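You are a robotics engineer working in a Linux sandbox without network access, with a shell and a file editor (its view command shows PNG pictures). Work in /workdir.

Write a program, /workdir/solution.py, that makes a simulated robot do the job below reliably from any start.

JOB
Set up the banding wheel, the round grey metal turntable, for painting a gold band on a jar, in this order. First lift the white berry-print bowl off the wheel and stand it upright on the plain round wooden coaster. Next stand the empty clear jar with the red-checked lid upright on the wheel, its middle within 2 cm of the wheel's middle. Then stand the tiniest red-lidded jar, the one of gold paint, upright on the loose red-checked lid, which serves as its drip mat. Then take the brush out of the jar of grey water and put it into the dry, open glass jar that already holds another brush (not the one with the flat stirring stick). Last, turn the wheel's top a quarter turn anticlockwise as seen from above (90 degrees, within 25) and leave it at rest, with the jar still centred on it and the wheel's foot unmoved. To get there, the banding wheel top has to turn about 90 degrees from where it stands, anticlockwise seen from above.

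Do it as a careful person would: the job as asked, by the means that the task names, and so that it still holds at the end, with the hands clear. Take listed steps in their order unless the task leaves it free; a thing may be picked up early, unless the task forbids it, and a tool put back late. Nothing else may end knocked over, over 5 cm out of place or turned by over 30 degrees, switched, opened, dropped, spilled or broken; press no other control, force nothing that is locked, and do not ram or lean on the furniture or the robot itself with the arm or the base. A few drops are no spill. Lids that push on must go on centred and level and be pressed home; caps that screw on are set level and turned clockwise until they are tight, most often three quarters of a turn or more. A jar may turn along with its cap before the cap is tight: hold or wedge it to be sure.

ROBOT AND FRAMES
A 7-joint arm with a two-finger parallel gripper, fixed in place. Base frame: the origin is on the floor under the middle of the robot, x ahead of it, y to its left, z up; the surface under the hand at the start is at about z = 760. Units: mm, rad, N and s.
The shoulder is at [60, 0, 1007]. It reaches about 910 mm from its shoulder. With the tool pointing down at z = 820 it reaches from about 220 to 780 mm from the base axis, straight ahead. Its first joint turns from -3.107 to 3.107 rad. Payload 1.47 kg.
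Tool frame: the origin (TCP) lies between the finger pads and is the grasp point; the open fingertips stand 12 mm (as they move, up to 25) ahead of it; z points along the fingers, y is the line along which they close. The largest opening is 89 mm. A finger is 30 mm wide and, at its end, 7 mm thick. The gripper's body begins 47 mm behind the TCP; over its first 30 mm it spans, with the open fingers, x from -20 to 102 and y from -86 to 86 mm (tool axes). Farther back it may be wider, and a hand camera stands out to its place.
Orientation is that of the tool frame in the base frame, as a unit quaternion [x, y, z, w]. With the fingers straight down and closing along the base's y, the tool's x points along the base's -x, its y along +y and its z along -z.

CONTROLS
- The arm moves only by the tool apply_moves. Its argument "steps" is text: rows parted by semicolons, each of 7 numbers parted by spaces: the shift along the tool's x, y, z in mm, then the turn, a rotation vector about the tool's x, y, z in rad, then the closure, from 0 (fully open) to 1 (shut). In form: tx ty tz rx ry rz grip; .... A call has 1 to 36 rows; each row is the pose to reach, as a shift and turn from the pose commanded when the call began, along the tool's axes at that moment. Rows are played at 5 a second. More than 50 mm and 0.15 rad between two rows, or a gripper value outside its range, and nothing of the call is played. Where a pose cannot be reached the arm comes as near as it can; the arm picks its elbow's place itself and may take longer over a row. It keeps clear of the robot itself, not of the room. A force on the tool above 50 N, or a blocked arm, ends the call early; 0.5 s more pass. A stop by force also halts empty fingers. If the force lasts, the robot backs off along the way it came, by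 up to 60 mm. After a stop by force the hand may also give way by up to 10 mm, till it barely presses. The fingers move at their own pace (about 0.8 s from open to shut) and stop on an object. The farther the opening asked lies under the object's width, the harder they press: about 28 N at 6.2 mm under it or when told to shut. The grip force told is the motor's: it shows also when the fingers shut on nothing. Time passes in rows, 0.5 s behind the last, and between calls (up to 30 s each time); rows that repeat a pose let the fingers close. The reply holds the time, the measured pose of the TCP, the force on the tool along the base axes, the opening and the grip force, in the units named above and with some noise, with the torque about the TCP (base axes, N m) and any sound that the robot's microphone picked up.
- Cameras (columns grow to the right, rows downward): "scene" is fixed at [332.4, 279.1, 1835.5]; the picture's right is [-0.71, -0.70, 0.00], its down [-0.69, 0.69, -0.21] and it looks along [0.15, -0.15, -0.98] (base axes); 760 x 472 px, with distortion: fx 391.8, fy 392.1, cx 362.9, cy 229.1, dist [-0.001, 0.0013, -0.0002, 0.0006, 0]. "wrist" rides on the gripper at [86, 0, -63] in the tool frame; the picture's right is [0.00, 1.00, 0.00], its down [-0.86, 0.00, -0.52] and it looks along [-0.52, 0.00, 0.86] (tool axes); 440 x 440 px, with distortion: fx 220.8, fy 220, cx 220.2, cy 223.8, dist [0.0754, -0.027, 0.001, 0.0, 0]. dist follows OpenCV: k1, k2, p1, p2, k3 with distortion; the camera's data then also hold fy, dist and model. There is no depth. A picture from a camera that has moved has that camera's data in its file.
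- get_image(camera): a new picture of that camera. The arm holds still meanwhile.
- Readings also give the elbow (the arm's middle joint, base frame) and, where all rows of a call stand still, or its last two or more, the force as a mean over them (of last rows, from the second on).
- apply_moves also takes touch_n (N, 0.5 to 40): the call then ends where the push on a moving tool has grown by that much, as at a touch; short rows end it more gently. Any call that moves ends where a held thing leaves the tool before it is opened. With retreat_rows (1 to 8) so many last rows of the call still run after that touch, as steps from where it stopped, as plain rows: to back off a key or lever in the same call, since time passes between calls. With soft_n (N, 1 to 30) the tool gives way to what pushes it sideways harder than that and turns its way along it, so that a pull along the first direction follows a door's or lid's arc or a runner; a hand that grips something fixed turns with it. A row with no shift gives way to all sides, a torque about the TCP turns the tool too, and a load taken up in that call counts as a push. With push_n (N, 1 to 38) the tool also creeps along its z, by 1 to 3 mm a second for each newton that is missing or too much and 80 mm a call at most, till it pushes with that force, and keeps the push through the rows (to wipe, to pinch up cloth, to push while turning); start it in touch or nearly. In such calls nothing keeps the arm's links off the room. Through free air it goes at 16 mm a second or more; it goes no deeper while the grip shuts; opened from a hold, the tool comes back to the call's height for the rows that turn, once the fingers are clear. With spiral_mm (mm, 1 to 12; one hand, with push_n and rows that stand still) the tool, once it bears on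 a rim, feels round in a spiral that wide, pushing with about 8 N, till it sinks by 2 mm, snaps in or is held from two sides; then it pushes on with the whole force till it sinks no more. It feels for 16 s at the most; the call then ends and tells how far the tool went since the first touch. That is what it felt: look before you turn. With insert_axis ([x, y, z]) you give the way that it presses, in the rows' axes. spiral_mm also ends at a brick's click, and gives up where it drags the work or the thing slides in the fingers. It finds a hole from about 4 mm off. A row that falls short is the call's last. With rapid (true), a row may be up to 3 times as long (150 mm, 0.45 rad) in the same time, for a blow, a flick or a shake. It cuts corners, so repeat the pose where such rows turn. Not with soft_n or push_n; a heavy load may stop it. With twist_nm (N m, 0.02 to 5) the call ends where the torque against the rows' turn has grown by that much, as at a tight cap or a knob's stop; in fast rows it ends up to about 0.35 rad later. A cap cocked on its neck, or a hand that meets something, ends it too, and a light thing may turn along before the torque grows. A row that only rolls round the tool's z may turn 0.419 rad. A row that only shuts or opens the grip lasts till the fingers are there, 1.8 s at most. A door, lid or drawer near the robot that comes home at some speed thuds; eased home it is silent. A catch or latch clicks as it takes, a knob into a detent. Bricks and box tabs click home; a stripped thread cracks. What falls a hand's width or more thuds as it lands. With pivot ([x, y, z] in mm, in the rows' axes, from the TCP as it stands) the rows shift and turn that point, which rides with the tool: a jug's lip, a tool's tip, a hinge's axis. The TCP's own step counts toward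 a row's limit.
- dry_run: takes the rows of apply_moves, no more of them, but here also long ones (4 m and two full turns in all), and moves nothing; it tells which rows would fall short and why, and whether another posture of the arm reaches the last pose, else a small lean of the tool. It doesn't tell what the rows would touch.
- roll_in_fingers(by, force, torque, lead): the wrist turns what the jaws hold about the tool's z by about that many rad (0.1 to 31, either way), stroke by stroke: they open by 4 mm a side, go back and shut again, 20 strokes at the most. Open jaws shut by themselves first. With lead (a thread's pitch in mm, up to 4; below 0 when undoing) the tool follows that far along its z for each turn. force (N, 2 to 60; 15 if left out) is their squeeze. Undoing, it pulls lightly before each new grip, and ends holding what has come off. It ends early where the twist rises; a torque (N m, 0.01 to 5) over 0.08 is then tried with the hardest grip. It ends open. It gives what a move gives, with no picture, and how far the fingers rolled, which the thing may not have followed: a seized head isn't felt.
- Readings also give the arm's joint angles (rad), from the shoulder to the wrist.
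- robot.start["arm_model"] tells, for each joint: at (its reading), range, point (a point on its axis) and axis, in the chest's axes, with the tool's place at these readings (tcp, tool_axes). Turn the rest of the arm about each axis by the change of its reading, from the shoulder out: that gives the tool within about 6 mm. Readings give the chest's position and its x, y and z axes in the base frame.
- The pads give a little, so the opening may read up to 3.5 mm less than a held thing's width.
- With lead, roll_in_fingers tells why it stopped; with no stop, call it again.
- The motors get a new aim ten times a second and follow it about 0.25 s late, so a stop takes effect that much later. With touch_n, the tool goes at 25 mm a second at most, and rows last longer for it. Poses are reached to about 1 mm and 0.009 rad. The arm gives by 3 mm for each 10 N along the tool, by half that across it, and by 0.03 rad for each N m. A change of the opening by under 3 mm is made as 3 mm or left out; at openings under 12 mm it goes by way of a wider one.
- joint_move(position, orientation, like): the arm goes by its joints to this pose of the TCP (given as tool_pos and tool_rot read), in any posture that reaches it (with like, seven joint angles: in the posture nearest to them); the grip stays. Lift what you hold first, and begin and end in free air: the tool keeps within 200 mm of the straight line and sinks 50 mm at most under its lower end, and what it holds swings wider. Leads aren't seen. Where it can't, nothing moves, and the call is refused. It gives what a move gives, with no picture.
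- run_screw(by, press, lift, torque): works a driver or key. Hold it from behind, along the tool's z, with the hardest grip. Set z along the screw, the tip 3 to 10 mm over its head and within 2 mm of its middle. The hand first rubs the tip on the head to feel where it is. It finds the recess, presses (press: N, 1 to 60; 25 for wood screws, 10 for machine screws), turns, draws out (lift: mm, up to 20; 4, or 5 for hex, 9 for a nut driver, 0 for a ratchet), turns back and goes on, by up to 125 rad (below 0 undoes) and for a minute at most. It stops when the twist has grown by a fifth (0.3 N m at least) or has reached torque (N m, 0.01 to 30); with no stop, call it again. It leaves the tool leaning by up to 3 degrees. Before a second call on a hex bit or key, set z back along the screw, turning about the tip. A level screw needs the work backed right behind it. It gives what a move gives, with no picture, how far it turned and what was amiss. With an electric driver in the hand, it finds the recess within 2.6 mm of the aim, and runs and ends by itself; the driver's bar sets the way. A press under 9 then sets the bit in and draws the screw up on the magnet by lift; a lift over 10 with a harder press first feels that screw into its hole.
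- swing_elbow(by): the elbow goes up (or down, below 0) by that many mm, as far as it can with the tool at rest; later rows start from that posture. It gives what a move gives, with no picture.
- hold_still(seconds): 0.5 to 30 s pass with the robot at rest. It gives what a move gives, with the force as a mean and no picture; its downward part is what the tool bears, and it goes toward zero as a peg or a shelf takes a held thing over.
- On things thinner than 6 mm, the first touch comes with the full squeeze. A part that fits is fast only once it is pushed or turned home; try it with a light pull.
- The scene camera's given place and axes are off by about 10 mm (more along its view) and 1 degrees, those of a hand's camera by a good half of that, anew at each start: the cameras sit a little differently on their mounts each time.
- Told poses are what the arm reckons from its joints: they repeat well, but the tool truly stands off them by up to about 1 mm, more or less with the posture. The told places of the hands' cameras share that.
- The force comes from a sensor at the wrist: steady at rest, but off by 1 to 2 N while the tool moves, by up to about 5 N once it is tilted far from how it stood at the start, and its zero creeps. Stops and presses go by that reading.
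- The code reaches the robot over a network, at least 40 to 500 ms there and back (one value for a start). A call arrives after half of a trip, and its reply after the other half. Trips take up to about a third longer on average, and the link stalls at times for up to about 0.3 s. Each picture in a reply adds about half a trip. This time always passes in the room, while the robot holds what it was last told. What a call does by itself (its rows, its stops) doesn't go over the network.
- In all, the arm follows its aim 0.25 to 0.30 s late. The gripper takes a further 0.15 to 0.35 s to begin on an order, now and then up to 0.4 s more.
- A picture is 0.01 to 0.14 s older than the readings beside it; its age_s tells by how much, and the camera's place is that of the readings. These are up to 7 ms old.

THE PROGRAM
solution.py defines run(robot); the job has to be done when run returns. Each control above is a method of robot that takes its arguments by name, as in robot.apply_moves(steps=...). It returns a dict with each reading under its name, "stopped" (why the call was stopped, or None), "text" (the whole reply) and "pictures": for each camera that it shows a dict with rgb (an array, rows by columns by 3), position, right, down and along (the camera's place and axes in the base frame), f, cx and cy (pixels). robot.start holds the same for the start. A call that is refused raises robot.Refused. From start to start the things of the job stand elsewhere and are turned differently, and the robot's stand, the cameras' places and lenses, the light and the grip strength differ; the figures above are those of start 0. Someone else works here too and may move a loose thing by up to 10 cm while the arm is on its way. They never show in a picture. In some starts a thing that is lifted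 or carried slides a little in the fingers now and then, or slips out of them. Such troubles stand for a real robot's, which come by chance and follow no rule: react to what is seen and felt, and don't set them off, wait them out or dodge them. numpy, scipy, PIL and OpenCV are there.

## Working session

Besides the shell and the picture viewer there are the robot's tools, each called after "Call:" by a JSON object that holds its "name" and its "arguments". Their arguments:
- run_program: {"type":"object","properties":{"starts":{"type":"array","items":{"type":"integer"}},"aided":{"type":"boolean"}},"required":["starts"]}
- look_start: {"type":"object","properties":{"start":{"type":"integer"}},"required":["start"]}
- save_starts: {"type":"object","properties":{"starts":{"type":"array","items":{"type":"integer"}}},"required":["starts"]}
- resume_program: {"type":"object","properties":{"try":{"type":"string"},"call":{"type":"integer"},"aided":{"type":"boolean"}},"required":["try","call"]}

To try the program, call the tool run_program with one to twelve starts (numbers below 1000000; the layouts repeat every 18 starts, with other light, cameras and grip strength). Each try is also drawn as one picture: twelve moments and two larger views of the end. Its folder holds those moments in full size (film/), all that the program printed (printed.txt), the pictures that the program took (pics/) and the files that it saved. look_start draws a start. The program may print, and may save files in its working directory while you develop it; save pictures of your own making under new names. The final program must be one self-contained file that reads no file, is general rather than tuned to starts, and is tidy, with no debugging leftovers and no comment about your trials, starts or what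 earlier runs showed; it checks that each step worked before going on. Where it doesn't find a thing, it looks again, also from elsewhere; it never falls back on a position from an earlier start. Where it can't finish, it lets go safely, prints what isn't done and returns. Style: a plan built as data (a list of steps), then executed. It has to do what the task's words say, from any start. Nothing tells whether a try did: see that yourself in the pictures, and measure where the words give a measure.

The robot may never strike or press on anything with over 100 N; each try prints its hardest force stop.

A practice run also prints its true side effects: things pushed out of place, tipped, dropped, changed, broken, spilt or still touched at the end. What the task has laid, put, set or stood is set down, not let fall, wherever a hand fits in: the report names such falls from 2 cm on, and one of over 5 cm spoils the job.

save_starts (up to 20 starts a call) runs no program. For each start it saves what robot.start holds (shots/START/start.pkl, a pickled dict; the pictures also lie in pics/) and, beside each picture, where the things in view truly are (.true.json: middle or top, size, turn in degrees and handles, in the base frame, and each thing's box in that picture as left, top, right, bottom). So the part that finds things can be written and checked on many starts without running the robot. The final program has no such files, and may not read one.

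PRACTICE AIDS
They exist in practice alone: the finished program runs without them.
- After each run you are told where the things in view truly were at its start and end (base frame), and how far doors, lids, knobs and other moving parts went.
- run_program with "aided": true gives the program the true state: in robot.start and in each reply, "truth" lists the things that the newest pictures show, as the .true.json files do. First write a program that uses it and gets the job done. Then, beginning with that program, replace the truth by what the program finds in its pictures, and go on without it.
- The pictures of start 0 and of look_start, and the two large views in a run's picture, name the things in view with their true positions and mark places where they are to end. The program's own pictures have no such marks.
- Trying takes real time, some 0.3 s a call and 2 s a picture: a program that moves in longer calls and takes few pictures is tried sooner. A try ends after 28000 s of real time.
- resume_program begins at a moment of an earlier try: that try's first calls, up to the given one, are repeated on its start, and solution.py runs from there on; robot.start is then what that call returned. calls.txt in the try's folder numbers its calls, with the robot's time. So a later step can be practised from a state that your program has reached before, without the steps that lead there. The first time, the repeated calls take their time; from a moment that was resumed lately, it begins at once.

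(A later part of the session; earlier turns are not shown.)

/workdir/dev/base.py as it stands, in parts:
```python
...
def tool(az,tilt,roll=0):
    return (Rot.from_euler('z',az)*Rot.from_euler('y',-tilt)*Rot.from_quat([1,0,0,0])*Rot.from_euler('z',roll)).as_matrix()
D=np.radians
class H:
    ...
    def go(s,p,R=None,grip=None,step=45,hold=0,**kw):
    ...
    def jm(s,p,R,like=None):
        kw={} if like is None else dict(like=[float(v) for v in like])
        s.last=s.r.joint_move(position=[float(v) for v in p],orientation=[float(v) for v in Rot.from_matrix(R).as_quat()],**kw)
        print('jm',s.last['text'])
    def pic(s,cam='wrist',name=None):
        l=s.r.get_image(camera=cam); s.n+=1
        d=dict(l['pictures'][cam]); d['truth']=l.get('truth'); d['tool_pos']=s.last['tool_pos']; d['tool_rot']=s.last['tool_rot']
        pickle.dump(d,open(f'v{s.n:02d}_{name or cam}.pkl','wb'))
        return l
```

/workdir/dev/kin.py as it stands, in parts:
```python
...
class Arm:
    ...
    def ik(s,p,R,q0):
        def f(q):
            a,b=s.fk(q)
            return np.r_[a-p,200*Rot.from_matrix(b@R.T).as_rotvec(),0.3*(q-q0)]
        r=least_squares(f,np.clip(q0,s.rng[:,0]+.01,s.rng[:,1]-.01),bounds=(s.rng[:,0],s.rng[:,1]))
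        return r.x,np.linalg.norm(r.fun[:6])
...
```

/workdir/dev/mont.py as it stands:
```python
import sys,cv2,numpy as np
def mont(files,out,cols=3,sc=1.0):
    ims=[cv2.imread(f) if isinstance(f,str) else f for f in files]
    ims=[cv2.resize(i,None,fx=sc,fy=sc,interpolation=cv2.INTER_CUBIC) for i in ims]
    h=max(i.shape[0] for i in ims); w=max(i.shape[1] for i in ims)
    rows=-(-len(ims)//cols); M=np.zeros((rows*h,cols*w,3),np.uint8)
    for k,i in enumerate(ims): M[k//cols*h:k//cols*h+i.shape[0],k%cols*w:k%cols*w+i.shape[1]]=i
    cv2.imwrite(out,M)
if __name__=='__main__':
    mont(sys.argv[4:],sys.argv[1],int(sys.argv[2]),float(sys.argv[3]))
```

View /workdir/runs/002_start0/film.png

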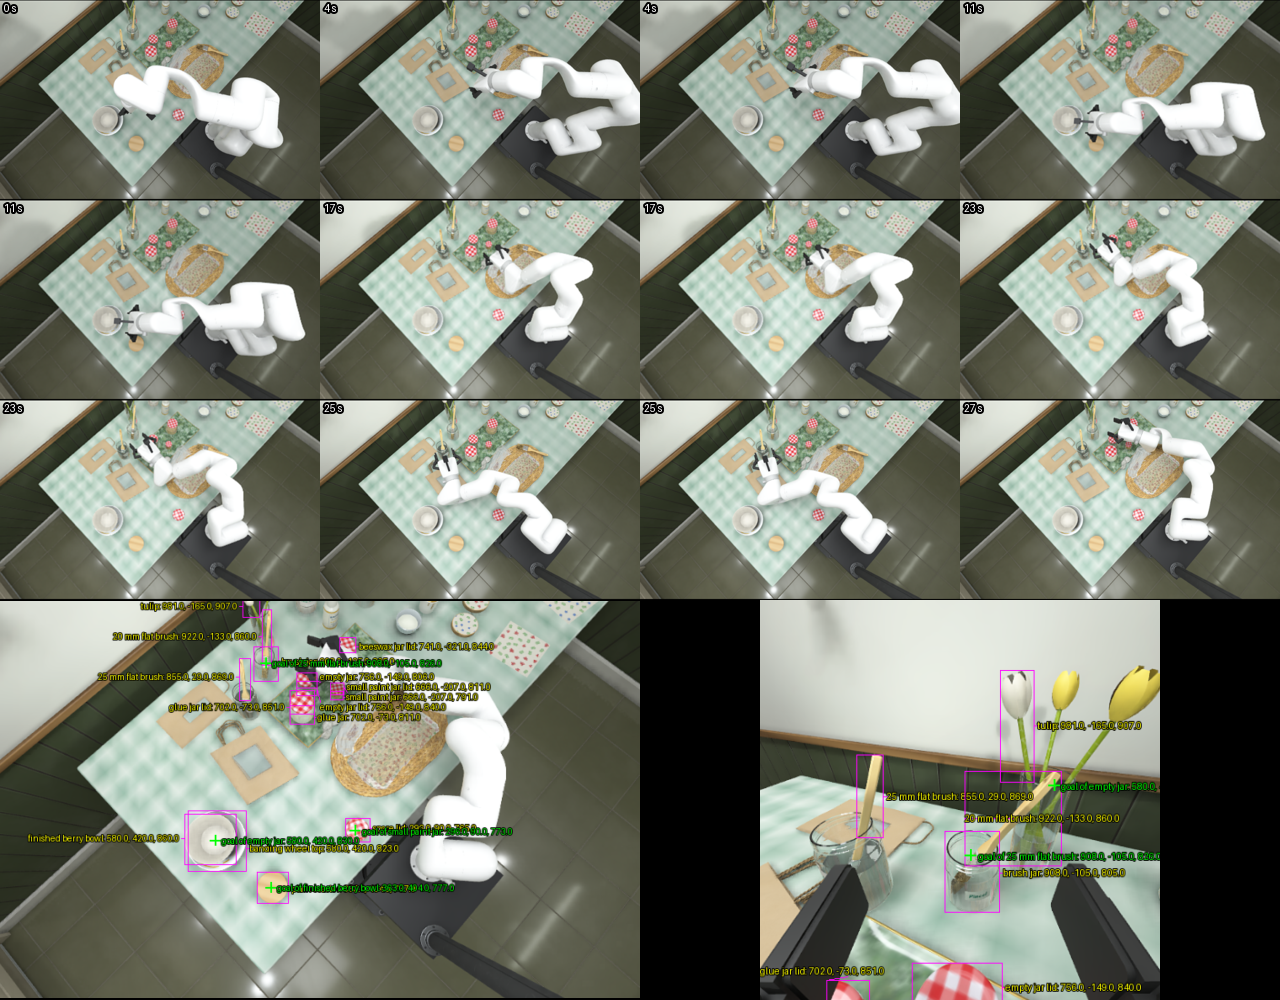

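```bash
cd /workdir && cat >> dev/base.py <<'E'
EZ=np.array([0,0,1.])
def U(a): return np.array([np.cos(a),np.sin(a),0.])
def Rz(a): return Rot.from_euler('z',a).as_matrix()
def G(w): return float(np.clip(1-w/89,0,1))
def tr(l,*names):
    out=None
    for t in l.get('truth') or []:
        if t['name'] in names and 'centre' in t:
            print('   T',t['name'],t['centre'],t.get('yaw'),t.get('tilt'),t.get('foot_top_z'),t.get('now','')); out=t
    return out
def rimframe(a,beta,side=1):
    u=U(a); s=u*np.sin(beta)+EZ*np.cos(beta); y=side*(u*np.cos(beta)-EZ*np.sin(beta))
    return np.c_[np.cross(y,-s),y,-s]
def rows_txt(h,poses,grip):
    return '; '.join(' '.join(f'{v:.4f}' for v in np.r_[h.R.T@(p-h.p),Rot.from_matrix(h.R.T@R).as_rotvec(),grip]) for p,R in poses)
E
cat dev/base.py - > solution.py <<'E'
def run(robot):
    h=H(robot)
    T={t['name']:np.array(t['centre']) for t in robot.start['truth'] if 'centre' in t}
    h.jm([480,100,1100],tool(0.2,D(31)),like=[0.2,-.2,0,1.3,0,1.0,0])
    r=robot.dry_run(steps=rows_txt(h,[(np.array([700,0,1000]),tool(0,0)),(np.array([880,0,1000]),tool(0,0)),(np.array([200,0,800]),tool(0,.6))],0)); print(r)
    r=robot.dry_run(steps=rows_txt(h,[(np.array([700,0,1000]),tool(0,0.3))],0)); print(r)
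    b=T['finished berry bowl']; c=T['plain coaster']; B='finished berry bowl'
    h.go([470,250,900],tool(.9,D(90),D(90))); h.pic()
    a=np.arctan2(b[1],b[0]-60)+np.pi; R=rimframe(a,D(25),1)
    print(R)
    rim=np.r_[b[:2],890]+69*U(a); g=rim+3*R[:,2]
    h.go(g-70*R[:,2],R,G(40)); h.pic(); h.pic('scene')
    h.go(g,R,step=20); tr(h.last,B); h.pic()
    h.go(g,R,1.,hold=4); tr(h.last,B,'banding wheel top'); h.pic()
    h.go(g+EZ*30,R,step=10); tr(h.last,B,'banding wheel top')
    h.last=robot.hold_still(seconds=.5); print(h.last['text'])
    off=g-np.r_[b[:2],829]
    for turn in (-.6,):
        p=np.r_[c[:2],774]+Rz(turn)@off
        h.go(p+EZ*90,Rz(turn)@R,step=30); tr(h.last,B); h.pic(); h.pic('scene')
        h.go(p+EZ*12,Rz(turn)@R,step=20); tr(h.last,B)
        h.go(p-EZ*10,Rz(turn)@R,step=3,touch_n=3); tr(h.last,B); print(h.last['text'])
        h.go(h.p,None,G(35),hold=3); tr(h.last,B)
        h.go(h.p-70*h.R[:,2]); tr(h.last,B)
    J='empty jar'; j=T[J]; R=tool(D(-40),D(15)); g=np.r_[j[:2],828]
    h.go([500,100,1000],tool(0,D(20)),0.)
    h.go(g+EZ*90,R); h.pic()
    h.go(g,R,step=20); tr(h.last,J); h.pic()
    h.go(g,R,1.,hold=4); tr(h.last,J)
    h.go(g+EZ*110,R,step=20); tr(h.last,J)
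    h.last=robot.hold_still(seconds=.5); print(h.last['wrist_force'])
    R=tool(D(35),D(15)); p=np.r_[b[:2],830+59]
    h.go([620,100,950],tool(0,D(15)),step=30)
    h.go(p+EZ*60,R,step=30); h.pic(); h.pic('scene')
    h.go(p+EZ*10,R,step=20)
    h.go(p-EZ*10,R,step=3,touch_n=3); tr(h.last,J)
    h.go(h.p,None,0.,hold=3); tr(h.last,J)
    h.go(h.p+EZ*80); tr(h.last,J)
    h.go([520,380,1000],tool(.7,D(31))); h.pic()
    az=np.arctan2(b[1],b[0]-60)
    def wp(a,z): 
        R=tool(a,D(25)); return np.r_[b[:2],z]-72*U(a)-25*R[:,2],R
    h.go(*wp(az-D(45),950),1.)
    h.go(*wp(az-D(45),845),step=20); h.pic()
    h.go(*wp(az-D(45),820),step=3,touch_n=3)
    z=(h.p+25*h.R[:,2])[2]; print('z',z)
    h.last=robot.hold_still(seconds=.5); print(h.last['wrist_force'])
    for k in range(3):
        h.last=robot.apply_moves(steps=rows_txt(h,[wp(az-D(45)+D(30*k+a),z-.5) for a in range(3,31,3)],1.))
        print(h.last['wrist_force'],h.last['wrist_torque'],h.p); tr(h.last,'banding wheel top'); h.pic()
    h.go(h.p+EZ*100); tr(h.last,'banding wheel top',J)
    h.go([520,380,1000],tool(.7,D(31)),0.); h.pic()
E
```

```text
(no output)
```

Call:
{"name": "run_program", "arguments": {"starts": [0], "aided": true}}

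```text
start 0: the program ran to its end; ended at 72 s after 53 calls; force stops 0; side effects: none; picture: runs/003_start0/film.png
truly, at the start (base frame, mm): finished berry bowl middle [580.0, 420.0, 860.0], turned -90.0 degrees; plain coaster middle [363.0, 404.0, 767.0], turned 34.0 degrees; empty jar middle [756.0, -149.0, 806.0], turned -90.0 degrees; banding wheel top [580.0, 420.0, 830.0], turned -90.0 degrees; small paint jar middle [666.0, -207.0, 791.0], turned -90.0 degrees; spare lid middle [296.0, 90.0, 765.0], turned -108.0 degrees; 25 mm flat brush middle [855.0, 29.0, 869.0], turned -53.0 degrees; brush jar middle [908.0, -105.0, 805.0], turned -73.0 degrees; banding wheel top middle [580.0, 420.0, 823.0], turned to 0.0 degrees (shut 0.0, open 360.0); banding wheel middle [580.0, 420.0, 785.0], turned -90.0 degrees; flat paper bag middle [715.0, 172.0, 766.0], turned -90.0 degrees; flat paper bag middle [718.0, 166.0, 762.0], turned -90.0 degrees
truly, at the end (base frame, mm): finished berry bowl middle [375.0, 403.0, 804.0], turned -123.0 degrees; empty jar middle [580.0, 419.0, 866.0], turned 66.0 degrees; small paint jar middle [666.0, -207.0, 791.0], turned -90.0 degrees; spare lid middle [296.0, 90.0, 765.0], turned -108.0 degrees; 25 mm flat brush middle [855.0, 29.0, 869.0], turned -53.0 degrees; brush jar middle [908.0, -105.0, 805.0], turned -73.0 degrees; banding wheel top middle [580.0, 420.0, 823.0], turned to 82.3 degrees (shut 0.0, open 360.0); empty jar lid middle [580.0, 419.0, 900.0], turned 66.0 degrees; flat paper bag middle [715.0, 172.0, 766.0], turned -90.0 degrees; flat paper bag middle [718.0, 166.0, 762.0], turned -90.0 degrees
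truly, parts that move: banding wheel top turns from 0 (shut) to 360 (open) degrees: 0 at the start, -0.3 to 82.6 on the way, 82.3 at the end
0.585] None []
go [580. 420. 879.] -> [579.8 419.8 892.2] angerr 0.1 F [-0.4, -0.6, 0.1] T [0.04, 0.03, 0.0] w 64.4 27.1 q [3.058, -0.899, -2.033, 1.511, -0.981, 1.03, 0.592] stopped in row 5: the force on the tool changed by as much as was asked; the commanded pose now lies on the row's line, as far along as the tool got []
   T empty jar [579.0, 420.0, 867.0] -16.0 1 [829.0, 904.0] 
go [579.8 419.8 892.2] -> [579.8 419.8 892.2] angerr 0.0 F [-0.2, -0.5, -0.1] T [0.09, -0.03, 0.0] w 88.8 0.1 q [3.058, -0.899, -2.033, 1.511, -0.981, 1.03, 0.592] None []
   T empty jar [579.0, 420.0, 866.0] -16.0 0 [829.0, 903.0] 
go [579.8 419.8 972.2] -> [579.9 419.5 971.4] angerr 0.2 F [0.2, -0.4, -0.6] T [0.08, 0.01, 0.03] w 88.8 0.0 q [3.058, -0.829, -1.95, 1.401, -0.895, 1.183, 0.524] None []
   T empty jar [579.0, 420.0, 866.0] -16.0 0 [829.0, 903.0] 
go [ 520  380 1000] -> [ 519.2  381.1 1000.4] angerr 0.9 F [0.0, -0.1, -0.2] T [0.04, -0.02, 0.0] w 88.8 0.0 q [2.492, -0.593, -1.616, 2.0, -0.997, 0.724, 0.642] None []
go [497.9  428.73 972.66] -> [498.2 428.3 973.2] angerr 0.5 F [-0.1, -0.4, 0.0] T [0.06, -0.01, 0.02] w 0.0 22.3 q [3.06, -0.721, -1.817, 1.66, -1.159, 1.319, 1.571] None []
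go [497.9  428.73 867.66] -> [497.6 429.  867.7] angerr 0.2 F [-0.1, -0.1, -0.2] T [0.03, -0.01, 0.01] w 0.0 22.2 q [3.06, -0.962, -1.826, 1.765, -1.445, 1.299, 1.745] None []
go [497.9  428.73 842.66] -> [497.9 429.1 857.2] angerr 0.2 F [0.0, -0.4, 0.6] T [0.07, -0.02, 0.02] w 0.0 22.1 q [3.061, -0.991, -1.827, 1.768, -1.477, 1.302, 1.758] stopped in row 6: the force on the tool changed by as much as was asked; the commanded pose now lies on the row's line, as far along as the tool got []
z 834.5584712344378
[-0.1, -0.5, 0.2]
[-0.4, -0.4, 0.5] [0.06, -0.01, 0.01] [503.9 386.  857.4]
   T banding wheel top [580.0, 420.0, 823.0] None None None 22.8
[-0.6, -1.1, 1.8] [0.05, -0.02, 0.01] [531.6 353.2 857.2]
   T banding wheel top [580.0, 420.0, 823.0] None None None 52.7
[-0.3, -0.6, 3.8] [0.03, -0.04, 0.0] [570.7 338.1 857.3]
   T banding wheel top [580.0, 420.0, 823.0] None None None 82.6
go [570.7 338.1 957.3] -> [571.8 337.5 954.7] angerr 0.2 F [0.1, -0.4, 0.0] T [0.05, 0.01, 0.0] w 0.0 21.8 q [2.562, -1.246, -1.473, 1.698, -1.1, 1.21, -0.337] None []
   T banding wheel top [580.0, 420.0, 823.0] None None None 82.3
go [ 520  380 1000] -> [ 519.7  379.9 1000.6] angerr 0.6 F [0.2, -0.8, 0.1] T [0.11, 0.0, 0.04] w 88.8 0.0 q [2.51, -0.929, -1.456, 1.969, -1.293, 0.995, 0.754] None []
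```

```bash
cd /workdir; head -62 runs/003_start0/printed.txt | grep -v -E '^(chest|elbow|tool_|wrist_t|joint|t:|gripper)' | cut -c1-900;  python3 dev/mont.py pics/a.png 4 0.9 $(ls runs/003_start0/pics/*wrist.png | tail -n +2)
```

```text
jm t: 4.4
wrist_force: [-0.2, 0.0, 0.0]
width: 88.8
{'stopped': None, 'text': 'would fall short: row 2, 3 (row 2: the arm is stretched; short by 141.0 mm and 0.0 rad; no clear posture reaches the last pose from here; it does with the tool turned by [0.0, 0.524, 0.0] rad about the base axes)', 'would fall short': 'row 2, 3 (row 2: the arm is stretched; short by 141.0 mm and 0.0 rad; no clear posture reaches the last pose from here; it does with the tool turned by [0.0, 0.524, 0.0] rad about the base axes)', 'truth': [{'name': 'finished berry bowl', 'centre': [580.0, 420.0, 860.0], 'size': [144.0, 140.0, 61.0], 'yaw': -90.0, 'tilt': 0, 'foot_top_z': [829.0, 890.0]}, {'name': 'plain coaster', 'centre': [363.0, 404.0, 767.0], 'size': [95.0, 95.0, 14.0], 'yaw': 34.0, 'tilt': 0, 'foot_top_z': [760.0, 774.0]}, {'name': 'empty jar', 'centre': [756.0, -149.0, 806.0], 'size': [66.0, 66.0, 74.0], 'yaw': -90.0, 'tilt': 0, 'foot_top_z': [769.0, 843.0]
{'stopped': None, 'text': 'every row is in reach', 'every row is in reach': '', 'truth': [{'name': 'finished berry bowl', 'centre': [580.0, 420.0, 860.0], 'size': [144.0, 140.0, 61.0], 'yaw': -90.0, 'tilt': 0, 'foot_top_z': [829.0, 890.0]}, {'name': 'plain coaster', 'centre': [363.0, 404.0, 767.0], 'size': [95.0, 95.0, 14.0], 'yaw': 34.0, 'tilt': 0, 'foot_top_z': [760.0, 774.0]}, {'name': 'empty jar', 'centre': [756.0, -149.0, 806.0], 'size': [66.0, 66.0, 74.0], 'yaw': -90.0, 'tilt': 0, 'foot_top_z': [769.0, 843.0]}, {'name': 'banding wheel', 'top': [580.0, 420.0, 830.0], 'size': [124.0, 124.0], 'yaw':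 -90.0}, {'name': 'small paint jar', 'centre': [666.0, -207.0, 791.0], 'size': [41.0, 41.0, 45.0], 'yaw': -90.0, 'tilt': 0, 'foot_top_z': [769.0, 814.0]}, {'name': 'spare lid', 'centre': [296.0, 90.0, 765.0], 'size': [76.0, 76.0, 10.0], 'yaw': -108.0, 'tilt': 0, 'foot_top_z': [760.0, 770.0]
go [470 250 900] -> [470.9 249.2 899.8] angerr 0.4 F [-0.2, -0.2, 0.1] T [-0.08, 0.01, -0.06] w 88.8 0.0 q [2.238, -1.353, -2.18, 2.695, -0.787, -1.011, 0.539] None []
[[ 0.63 -0.71  0.33]
 [-0.78 -0.57  0.27]
 [ 0.   -0.42 -0.91]]
go [504.29 358.85 950.72] -> [504.6 359.1 950.9] angerr 0.2 F [-0.1, 0.0, 0.0] T [0.01, -0.01, -0.02] w 40.0 0.1 q [2.908, -0.166, -2.213, 2.133, -0.262, 0.483, 1.758] None []
go [527.31 377.44 887.28] -> [527.5 377.  885.4] angerr 0.4 F [-0.1, -0.2, -0.2] T [0.03, -0.02, 0.0] w 40.0 0.0 q [2.958, -0.469, -2.246, 2.033, -0.78, 0.464, 2.114] None []
   T finished berry bowl [580.0, 420.0, 860.0] -90.0 0 [829.0, 890.0] 
go [527.31 377.44 887.28] -> [527.  377.6 887.7] angerr 0.5 F [-0.1, -0.1, -0.2] T [-0.07, 0.08, -0.01] w 6.4 27.8 q [2.932, -0.482, -2.215, 2.028, -0.78, 0.48, 2.11] None []
   T finished berry bowl [583.0, 423.0, 870.0] -89.0 9 [824.0, 916.0] 
   T banding wheel top [580.0, 420.0, 823.0] None None None -0.0
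go [527.31 377.44 917.28] -> [527.5 376.9 918.2] angerr 0.5 F [0.8, -0.1, -1.7] T [-0.07, 0.15, 0.0] w 6.4 27.5 q [2.829, -0.463, -2.084, 2.014, -0.766, 0.548, 2.101] None []
   T finished berry bowl [584.0, 422.0, 901.0] -89.0 10 [855.0, 948.0] 
   T banding wheel top [580.0, 420.0, 823.0] None None None -0.0
wrist_force: [0.1, -0.3, -2.0]
mean force: [0.15, -0.25, -2.0]
width: 6.4
go [295.48 398.63 922.28] -> [297.3 397.8 923.8] angerr 0.3 F [0.1, -0.3, -1.9] T [0.04, 0.16, 0.01] w 6.0 28.0 q [2.906, 0.469, -1.787, 2.379, 0.134, 0.648, 2.534] None []
   T finished berry bowl [371.0, 404.0, 902.0] -121.0 10 [856.0, 949.0] 
go [295.48 398.63 844.28] -> [294.5 399.2 843.4] angerr 0.4 F [0.2, -0.2, -1.7] T [0.02, 0.19, 0.01] w 6.0 27.6 q [2.548, 0.415, -1.375, 2.45, 0.03, 0.414, 2.702] None []
   T finished berry bowl [368.0, 405.0, 822.0] -122.0 10 [776.0, 869.0] 
go [295.48 398.63 822.28] -> [295.8 398.5 831.8] angerr 0.2 F [0.2, -0.1, -1.7] T [0.0, 0.15, 0.0] w 6.0 27.7 q [2.48, 0.429, -1.304, 2.452, 0.033, 0.386, 2.705] stopped in row 7: the force on the tool changed by as much as was asked; the commanded pose now lies on the row's line, as far along as the tool got []
   T finished berry bowl [370.0, 404.0, 811.0] -121.0 10 [764.0, 858.0] 
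wrist_force: [0.2, -0.1, -1.7]
width: 6.0
stopped in row 7: the force on the tool changed by as much as was asked; the commanded pose now lies on the row's line, as far along as the tool got
go [295.8 398.5 831.8] -> [294.3 398.7 832. ] angerr 0.0 F [0.2, -0.2, -0.1] T [0.04, 0.03, 0.01] w 34.8 0.2 q [2.489, 0.429, -1.307, 2.454, 0.033, 0.387, 2.707] None []
   T finished berry bowl [375.0, 403.0, 804.0] -123.0 0 [774.0, 835.0] 
go [264.69 396.5  895.39] -> [265.7 396.4 894.7] angerr 0.5 F [-0.2, 0.0, 0.1] T [0.03, 0.0, -0.01] w 34.8 0.1 q [2.955, 0.471, -1.74, 2.449, 0.124, 0.592, 2.632] None []
   T finished berry bowl [375.0, 403.0, 804.0] -123.0 0 [774.0, 835.0] 
go [ 500  100 1000] -> [ 498.5   99.1 1001.8] angerr 0.2 F [0.4, -0.5, -0.1] T [0.07, 0.05, 0.03] w 88.8 0.1 q [2.615, 0.431, -2.424, 2.37, 0.304, 0.777, 0.012] None []
```

View /workdir/pics/a.png

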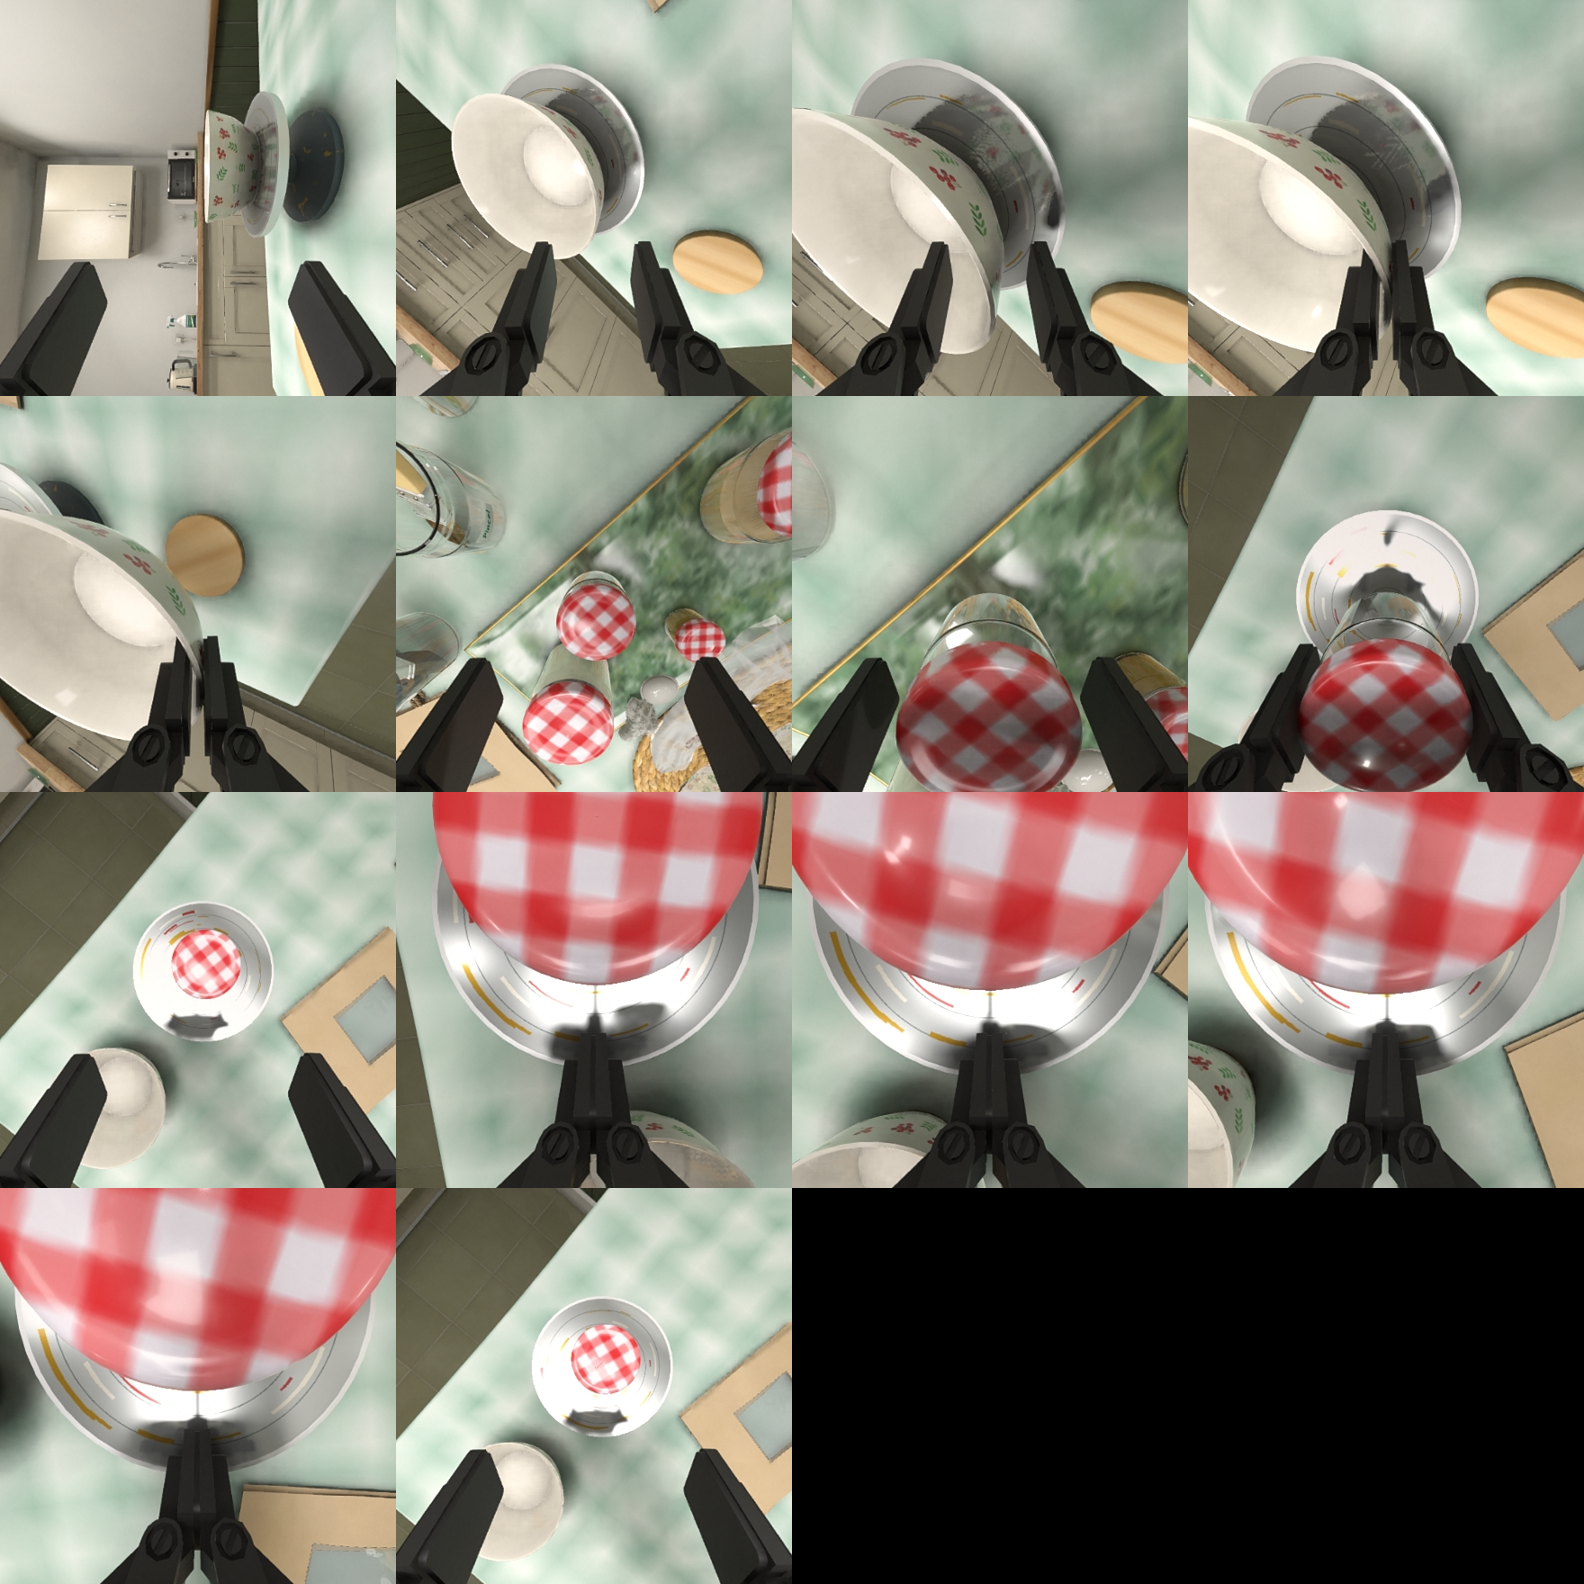

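```bash
cd /workdir && sed -n '/^class Arm/,/^def tool/p' dev/kin.py | head -n -1 > dev/armcls.py && cat dev/base.py dev/armcls.py - > solution.py <<'E'
from scipy.optimize import least_squares
def run(robot):
    h=H(robot); arm=Arm(robot.start)
    p,R=np.array([600,0,1100.]),tool(0,D(45))
    q,e=arm.ik(p,R,np.array([0,0,0,2,0,.5,0])); print(q,e)
    h.jm(p,R,like=q)
    h.go([800,30,1030],tool(0,D(45))); h.pic()
    h.go([830,-80,990],tool(-.1,D(45))); h.pic()
    h.go([780,-80,1000],tool(-.1,D(80))); h.pic()
    h.go([800,-60,920],tool(-.3,D(80))); h.pic()
    h.go([820,-150,920],tool(.4,D(80))); h.pic()
    h.go([790,-60,950],tool(.6,D(80))); h.pic()
    h.go([740,0,980],tool(0,D(80)))
    h.go([790,90,960],tool(-.7,D(75))); h.pic()
    h.go([760,0,1050],tool(-.7,D(75))); h.pic()
E
```

```text
(no output)
```

Call:
{"name": "run_program", "arguments": {"starts": [0], "aided": true}}

```text
start 0: the program ran to its end; ended at 24 s after 18 calls; force stops 0; side effects: none; picture: runs/004_start0/film.png
truly, at the start (base frame, mm): finished berry bowl middle [580.0, 420.0, 860.0], turned -90.0 degrees; plain coaster middle [363.0, 404.0, 767.0], turned 34.0 degrees; empty jar middle [756.0, -149.0, 806.0], turned -90.0 degrees; banding wheel top [580.0, 420.0, 830.0], turned -90.0 degrees; small paint jar middle [666.0, -207.0, 791.0], turned -90.0 degrees; spare lid middle [296.0, 90.0, 765.0], turned -108.0 degrees; 25 mm flat brush middle [855.0, 29.0, 869.0], turned -53.0 degrees; brush jar middle [908.0, -105.0, 805.0], turned -73.0 degrees; banding wheel top middle [580.0, 420.0, 823.0], turned to 0.0 degrees (shut 0.0, open 360.0); banding wheel middle [580.0, 420.0, 785.0], turned -90.0 degrees; flat paper bag middle [715.0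, 172.0, 766.0], turned -90.0 degrees; flat paper bag middle [718.0, 166.0, 762.0], turned -90.0 degrees
truly, at the end (base frame, mm): finished berry bowl middle [580.0, 420.0, 860.0], turned -90.0 degrees; plain coaster middle [363.0, 404.0, 767.0], turned 34.0 degrees; empty jar middle [756.0, -149.0, 806.0], turned -90.0 degrees; banding wheel top [580.0, 420.0, 830.0], turned -90.0 degrees; small paint jar middle [666.0, -207.0, 791.0], turned -90.0 degrees; spare lid middle [296.0, 90.0, 765.0], turned -108.0 degrees; 25 mm flat brush middle [855.0, 29.0, 869.0], turned -53.0 degrees; brush jar middle [908.0, -105.0, 805.0], turned -73.0 degrees; banding wheel top middle [580.0, 420.0, 823.0], turned to 0.0 degrees (shut 0.0, open 360.0); glue jar lid middle [702.0, -73.0, 851.0], turned -90.0 degrees; rinse water jar middle [845.0, 43.0, 823.0], turned -65.0 degrees; empty jar lid middle [756.0, -149.0, 840.0], turned -90.0 degrees; tulip middle [981.0, -165.0, 907.0], turned -91.0 degrees; glue jar middle [702.0, -73.0, 811.0], turned -90.0 degrees; 20 mm flat brush middle [922.0, -133.0, 860.0], turned -63.0 degrees; tulip middle [989.0, -198.0, 907.0], turned -88.0 degrees
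truly, parts that move: banding wheel top turns from 0 (shut) to 360 (open) degrees: 0 at the start, 0 to 0 on the way, 0 at the end
[ 0.   -0.28  0.    2.31 -0.    0.33  0.  ] 0.0003365645429182648
jm t: 3.7
tool_pos: [600.0, -0.1, 1100.0]
tool_rot: [0.924, -0.001, 0.382, 0.0]
wrist_force: [-0.1, 0.0, -0.1]
wrist_torque: [0.0, -0.02, -0.03]
width: 88.8
gripper_force: 0.1
joint angles: [-0.023, -0.276, 0.023, 2.306, 0.019, 0.328, -0.014]
elbow: [31.0, 1.9, 1303.0]
chest position: [-0.1, -0.0, 1007.0]
chest axes: [[1.0, 0.0, 0.0], [0.0, 1.0, 0.0], [0.0, 0.0, 1.0]]
go [ 800   30 1030] -> [ 800.    30.7 1030.8] angerr 0.1 F [-0.1, -0.1, 0.9] T [0.01, 0.06, -0.01] w 88.8 0.0 q [0.012, 0.45, 0.033, 1.616, -0.136, 0.293, 0.15] None []
go [830 -80 990] -> [830.6 -79.7 989.7] angerr 0.3 F [-0.1, 0.0, -0.1] T [0.0, -0.01, -0.03] w 88.8 0.1 q [-0.155, 0.614, 0.061, 1.485, -0.066, 0.258, 0.031] None []
go [ 780  -80 1000] -> [779.8 -80.5 999.6] angerr 0.4 F [0.0, -0.3, 0.1] T [-0.03, 0.03, -0.01] w 88.8 0.0 q [-0.082, 0.637, -0.052, 1.927, -0.04, -0.824, 0.058] None []
go [800 -60 920] -> [799.8 -61.5 919.9] angerr 0.4 F [0.1, -0.4, 0.0] T [-0.04, 0.03, 0.01] w 88.8 0.0 q [0.148, 0.906, -0.124, 1.724, 0.456, -0.885, -0.136] None []
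go [ 820 -150  920] -> [ 819.8 -149.4  920.1] angerr 0.4 F [-0.1, -0.5, 0.0] T [-0.02, 0.01, 0.0] w 88.8 0.0 q [-0.527, 1.335, 0.063, 0.745, -1.44, -0.88, 1.061] None []
go [790 -60 950] -> [789.5 -59.4 949.7] angerr 0.4 F [0.0, -0.2, 0.1] T [-0.04, 0.02, -0.02] w 88.8 0.0 q [-0.469, 1.138, 0.087, 1.052, -1.452, -0.991, 0.941] None []
go [740   0 980] -> [740.6  -0.2 979.8] angerr 0.6 F [0.0, -0.2, 0.1] T [-0.03, 0.03, -0.03] w 88.8 0.0 q [-0.106, 0.581, 0.133, 2.11, 0.021, -0.935, -0.086] None []
go [790  90 960] -> [790.6  89.8 962. ] angerr 0.8 F [0.2, -0.7, -0.7] T [-0.1, -0.03, 0.04] w 88.8 0.0 q [1.211, 1.627, -1.559, 1.583, 0.707, 0.403, 0.972] None []
go [ 760    0 1050] -> [ 760.    -0.8 1048. ] angerr 0.4 F [0.1, -0.2, -0.2] T [-0.07, 0.01, -0.03] w 88.8 0.1 q [1.22, 1.335, -1.524, 1.812, 0.71, 0.206, 0.66] None []
```

```bash
cd /workdir; python3 dev/mont.py pics/a.png 4 1.0 $(ls runs/004_start0/pics/*wrist.png | tail -n +2)
```

```text
(no output)
```

View /workdir/pics/a.png

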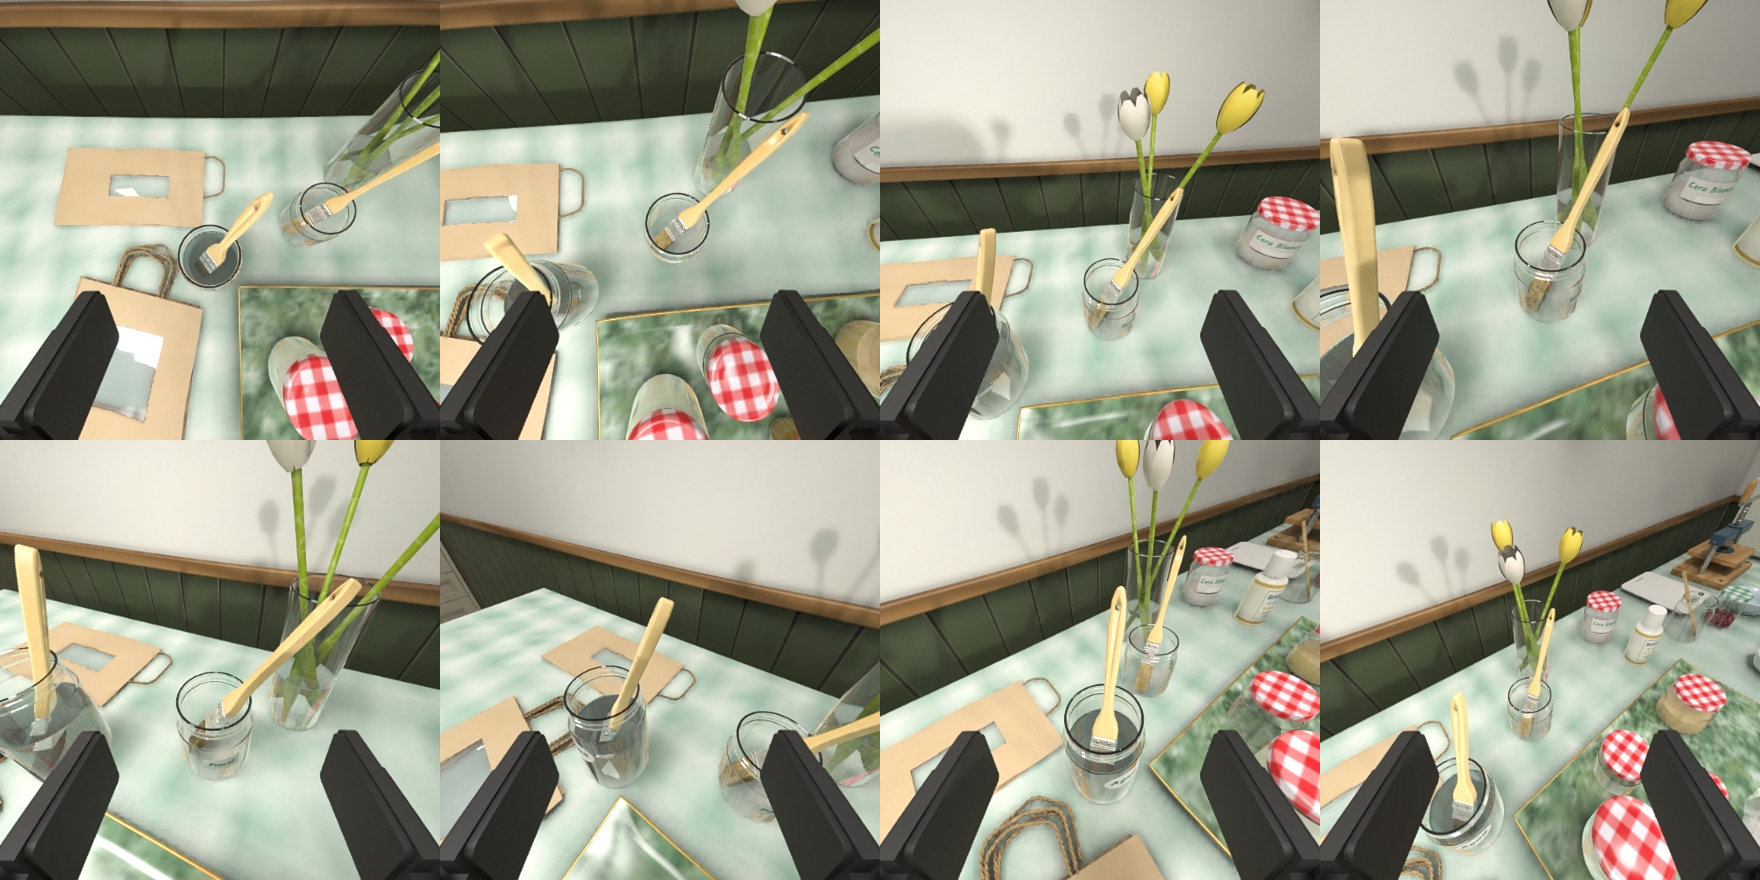

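```bash
cd /workdir; cat > dev/vt.py <<'E'
import numpy as np,cv2,pickle,glob
from scipy.spatial.transform import Rotation as Rot
from scipy.optimize import least_squares
np.set_printoptions(precision=2,suppress=True,linewidth=150)
class V:
    def __init__(s,p):
        s.rgb=p['rgb']; s.pos=np.array(p['position'],float); A=np.c_[p['right'],p['down'],p['along']]
        u,_,vt=np.linalg.svd(A); s.A=u@vt; s.p=p
        s.K=np.array([[p['f'],0,p['cx']],[0,p['fy'],p['cy']],[0,0,1.]]); s.dist=np.array(p['dist'],float)
    def proj(s,P):
        P=np.asarray(P,float); c=(P-s.pos)@s.A; x,y=c[...,0]/c[...,2],c[...,1]/c[...,2]; r=x*x+y*y
        k1,k2,p1,p2,k3=s.dist; f=1+r*(k1+r*(k2+r*k3))
        return np.stack([s.K[0,0]*(x*f+2*p1*x*y+p2*(r+2*x*x))+s.K[0,2],s.K[1,1]*(y*f+p1*(r+2*y*y)+2*p2*x*y)+s.K[1,2]],-1)
    def ray(s,uv):
        n=cv2.undistortPoints(np.array(uv,float).reshape(-1,1,2),s.K,s.dist).reshape(-1,2); d=np.c_[n,np.ones(len(n))]@s.A.T
        return d/np.linalg.norm(d,axis=1)[:,None]
    def plane(s,o,ex,ey,nx,ny,res):
        a,b=np.meshgrid((np.arange(nx)-nx/2)*res,(np.arange(ny)-ny/2)*res)
        uv=s.proj(o+a[...,None]*ex+b[...,None]*ey).astype(np.float32)
        return cv2.remap(s.rgb,uv[...,0],uv[...,1],cv2.INTER_CUBIC)[...,::-1].copy()
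def tri(vs,uvs):
    A=np.zeros((3,3)); b=np.zeros(3)
    for v,uv in zip(vs,uvs):
        d=v.ray(uv)[0]; M=np.eye(3)-np.outer(d,d); A+=M; b+=M@v.pos
    return np.linalg.solve(A,b)
def U(a): return np.array([np.cos(a),np.sin(a),0.])
EZ=np.array([0,0,1.]); D=np.radians
E
cd dev; python3 - <<'E'
from vt import *
from mont import mont
vs=[V(pickle.load(open(f,'rb'))) for f in sorted(glob.glob('../runs/004_start0/v*.pkl'))]
print('white tulip top',tri([vs[2],vs[7]],[(1133-880,98),(1510-1320,552-440)]),'bottom',tri([vs[2],vs[7],vs[4],vs[3]],[(1140-880,139),(1514-1320,584-440),(296,470-440),(1572-1320,29)]))
print('yellow tops',tri([vs[2],vs[7]],[(1158-880,76),(1500-1320,524-440)]),tri([vs[2],vs[7]],[(1252-880,90),(1573-1320,532-440)]))
print('vase rim',tri([vs[1],vs[2],vs[3]],[(766-440,88),(1155-880,180),(1590-1320,123)]))
print('brush top',tri([vs[0],vs[2],vs[5],vs[6]],[(269,195),(988-880,230),(668-440,599-440),(1120-880,587-440)]))
print('brush2 top',tri([vs[1],vs[2],vs[3],vs[4]],[(803-440,116),(1180-880,190),(1625-1320,110),(355,582-440)]))
def grid(im,res):
    h,w=im.shape[:2]
    for k in range(-200,201,10):
        cv2.line(im,(int(w/2+k/res),0),(int(w/2+k/res),8 if k else 20),(0,0,255),1); cv2.line(im,(0,int(h/2+k/res)),(8 if k%50 else 20,int(h/2+k/res)),(0,0,255),1)
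    return im
ims=[]
for c,yaw,tl,ks in (([855,29,869],-53,68,(6,5)),([922,-133,860],-63,57,(1,3,4))):
    d=U(D(yaw))*np.cos(D(tl))+EZ*np.sin(D(tl)); w=U(D(yaw+90)); n=np.cross(d,w)
    for k in ks:
        edge=k in (5,4)
        ims.append(grid(vs[k].plane(np.array(c,float),n if edge else w,-d,200,800,.3),.3))
a=np.hstack(ims)
b=np.vstack([grid(vs[1].plane(np.array([908,-105,850.]),U(D(-90)),U(D(180)),400,400,.3),.3),grid(vs[0].plane(np.array([845,43,886.]),U(D(-90)),U(D(180)),400,400,.3),.3)])
cv2.imwrite('../pics/a.png',np.hstack([a,b]))
E
```

```text
white tulip top [ 971.03 -131.92 1045.58] bottom [ 967.76 -138.49 1010.06]
yellow tops [1071.84 -184.86 1046.78] [ 986.21 -258.13 1042.65]
vase rim [ 995.15 -181.75  937.22]
brush top [876.55  -3.7  976.11]
brush2 top [ 949.26 -192.6   956.05]
```

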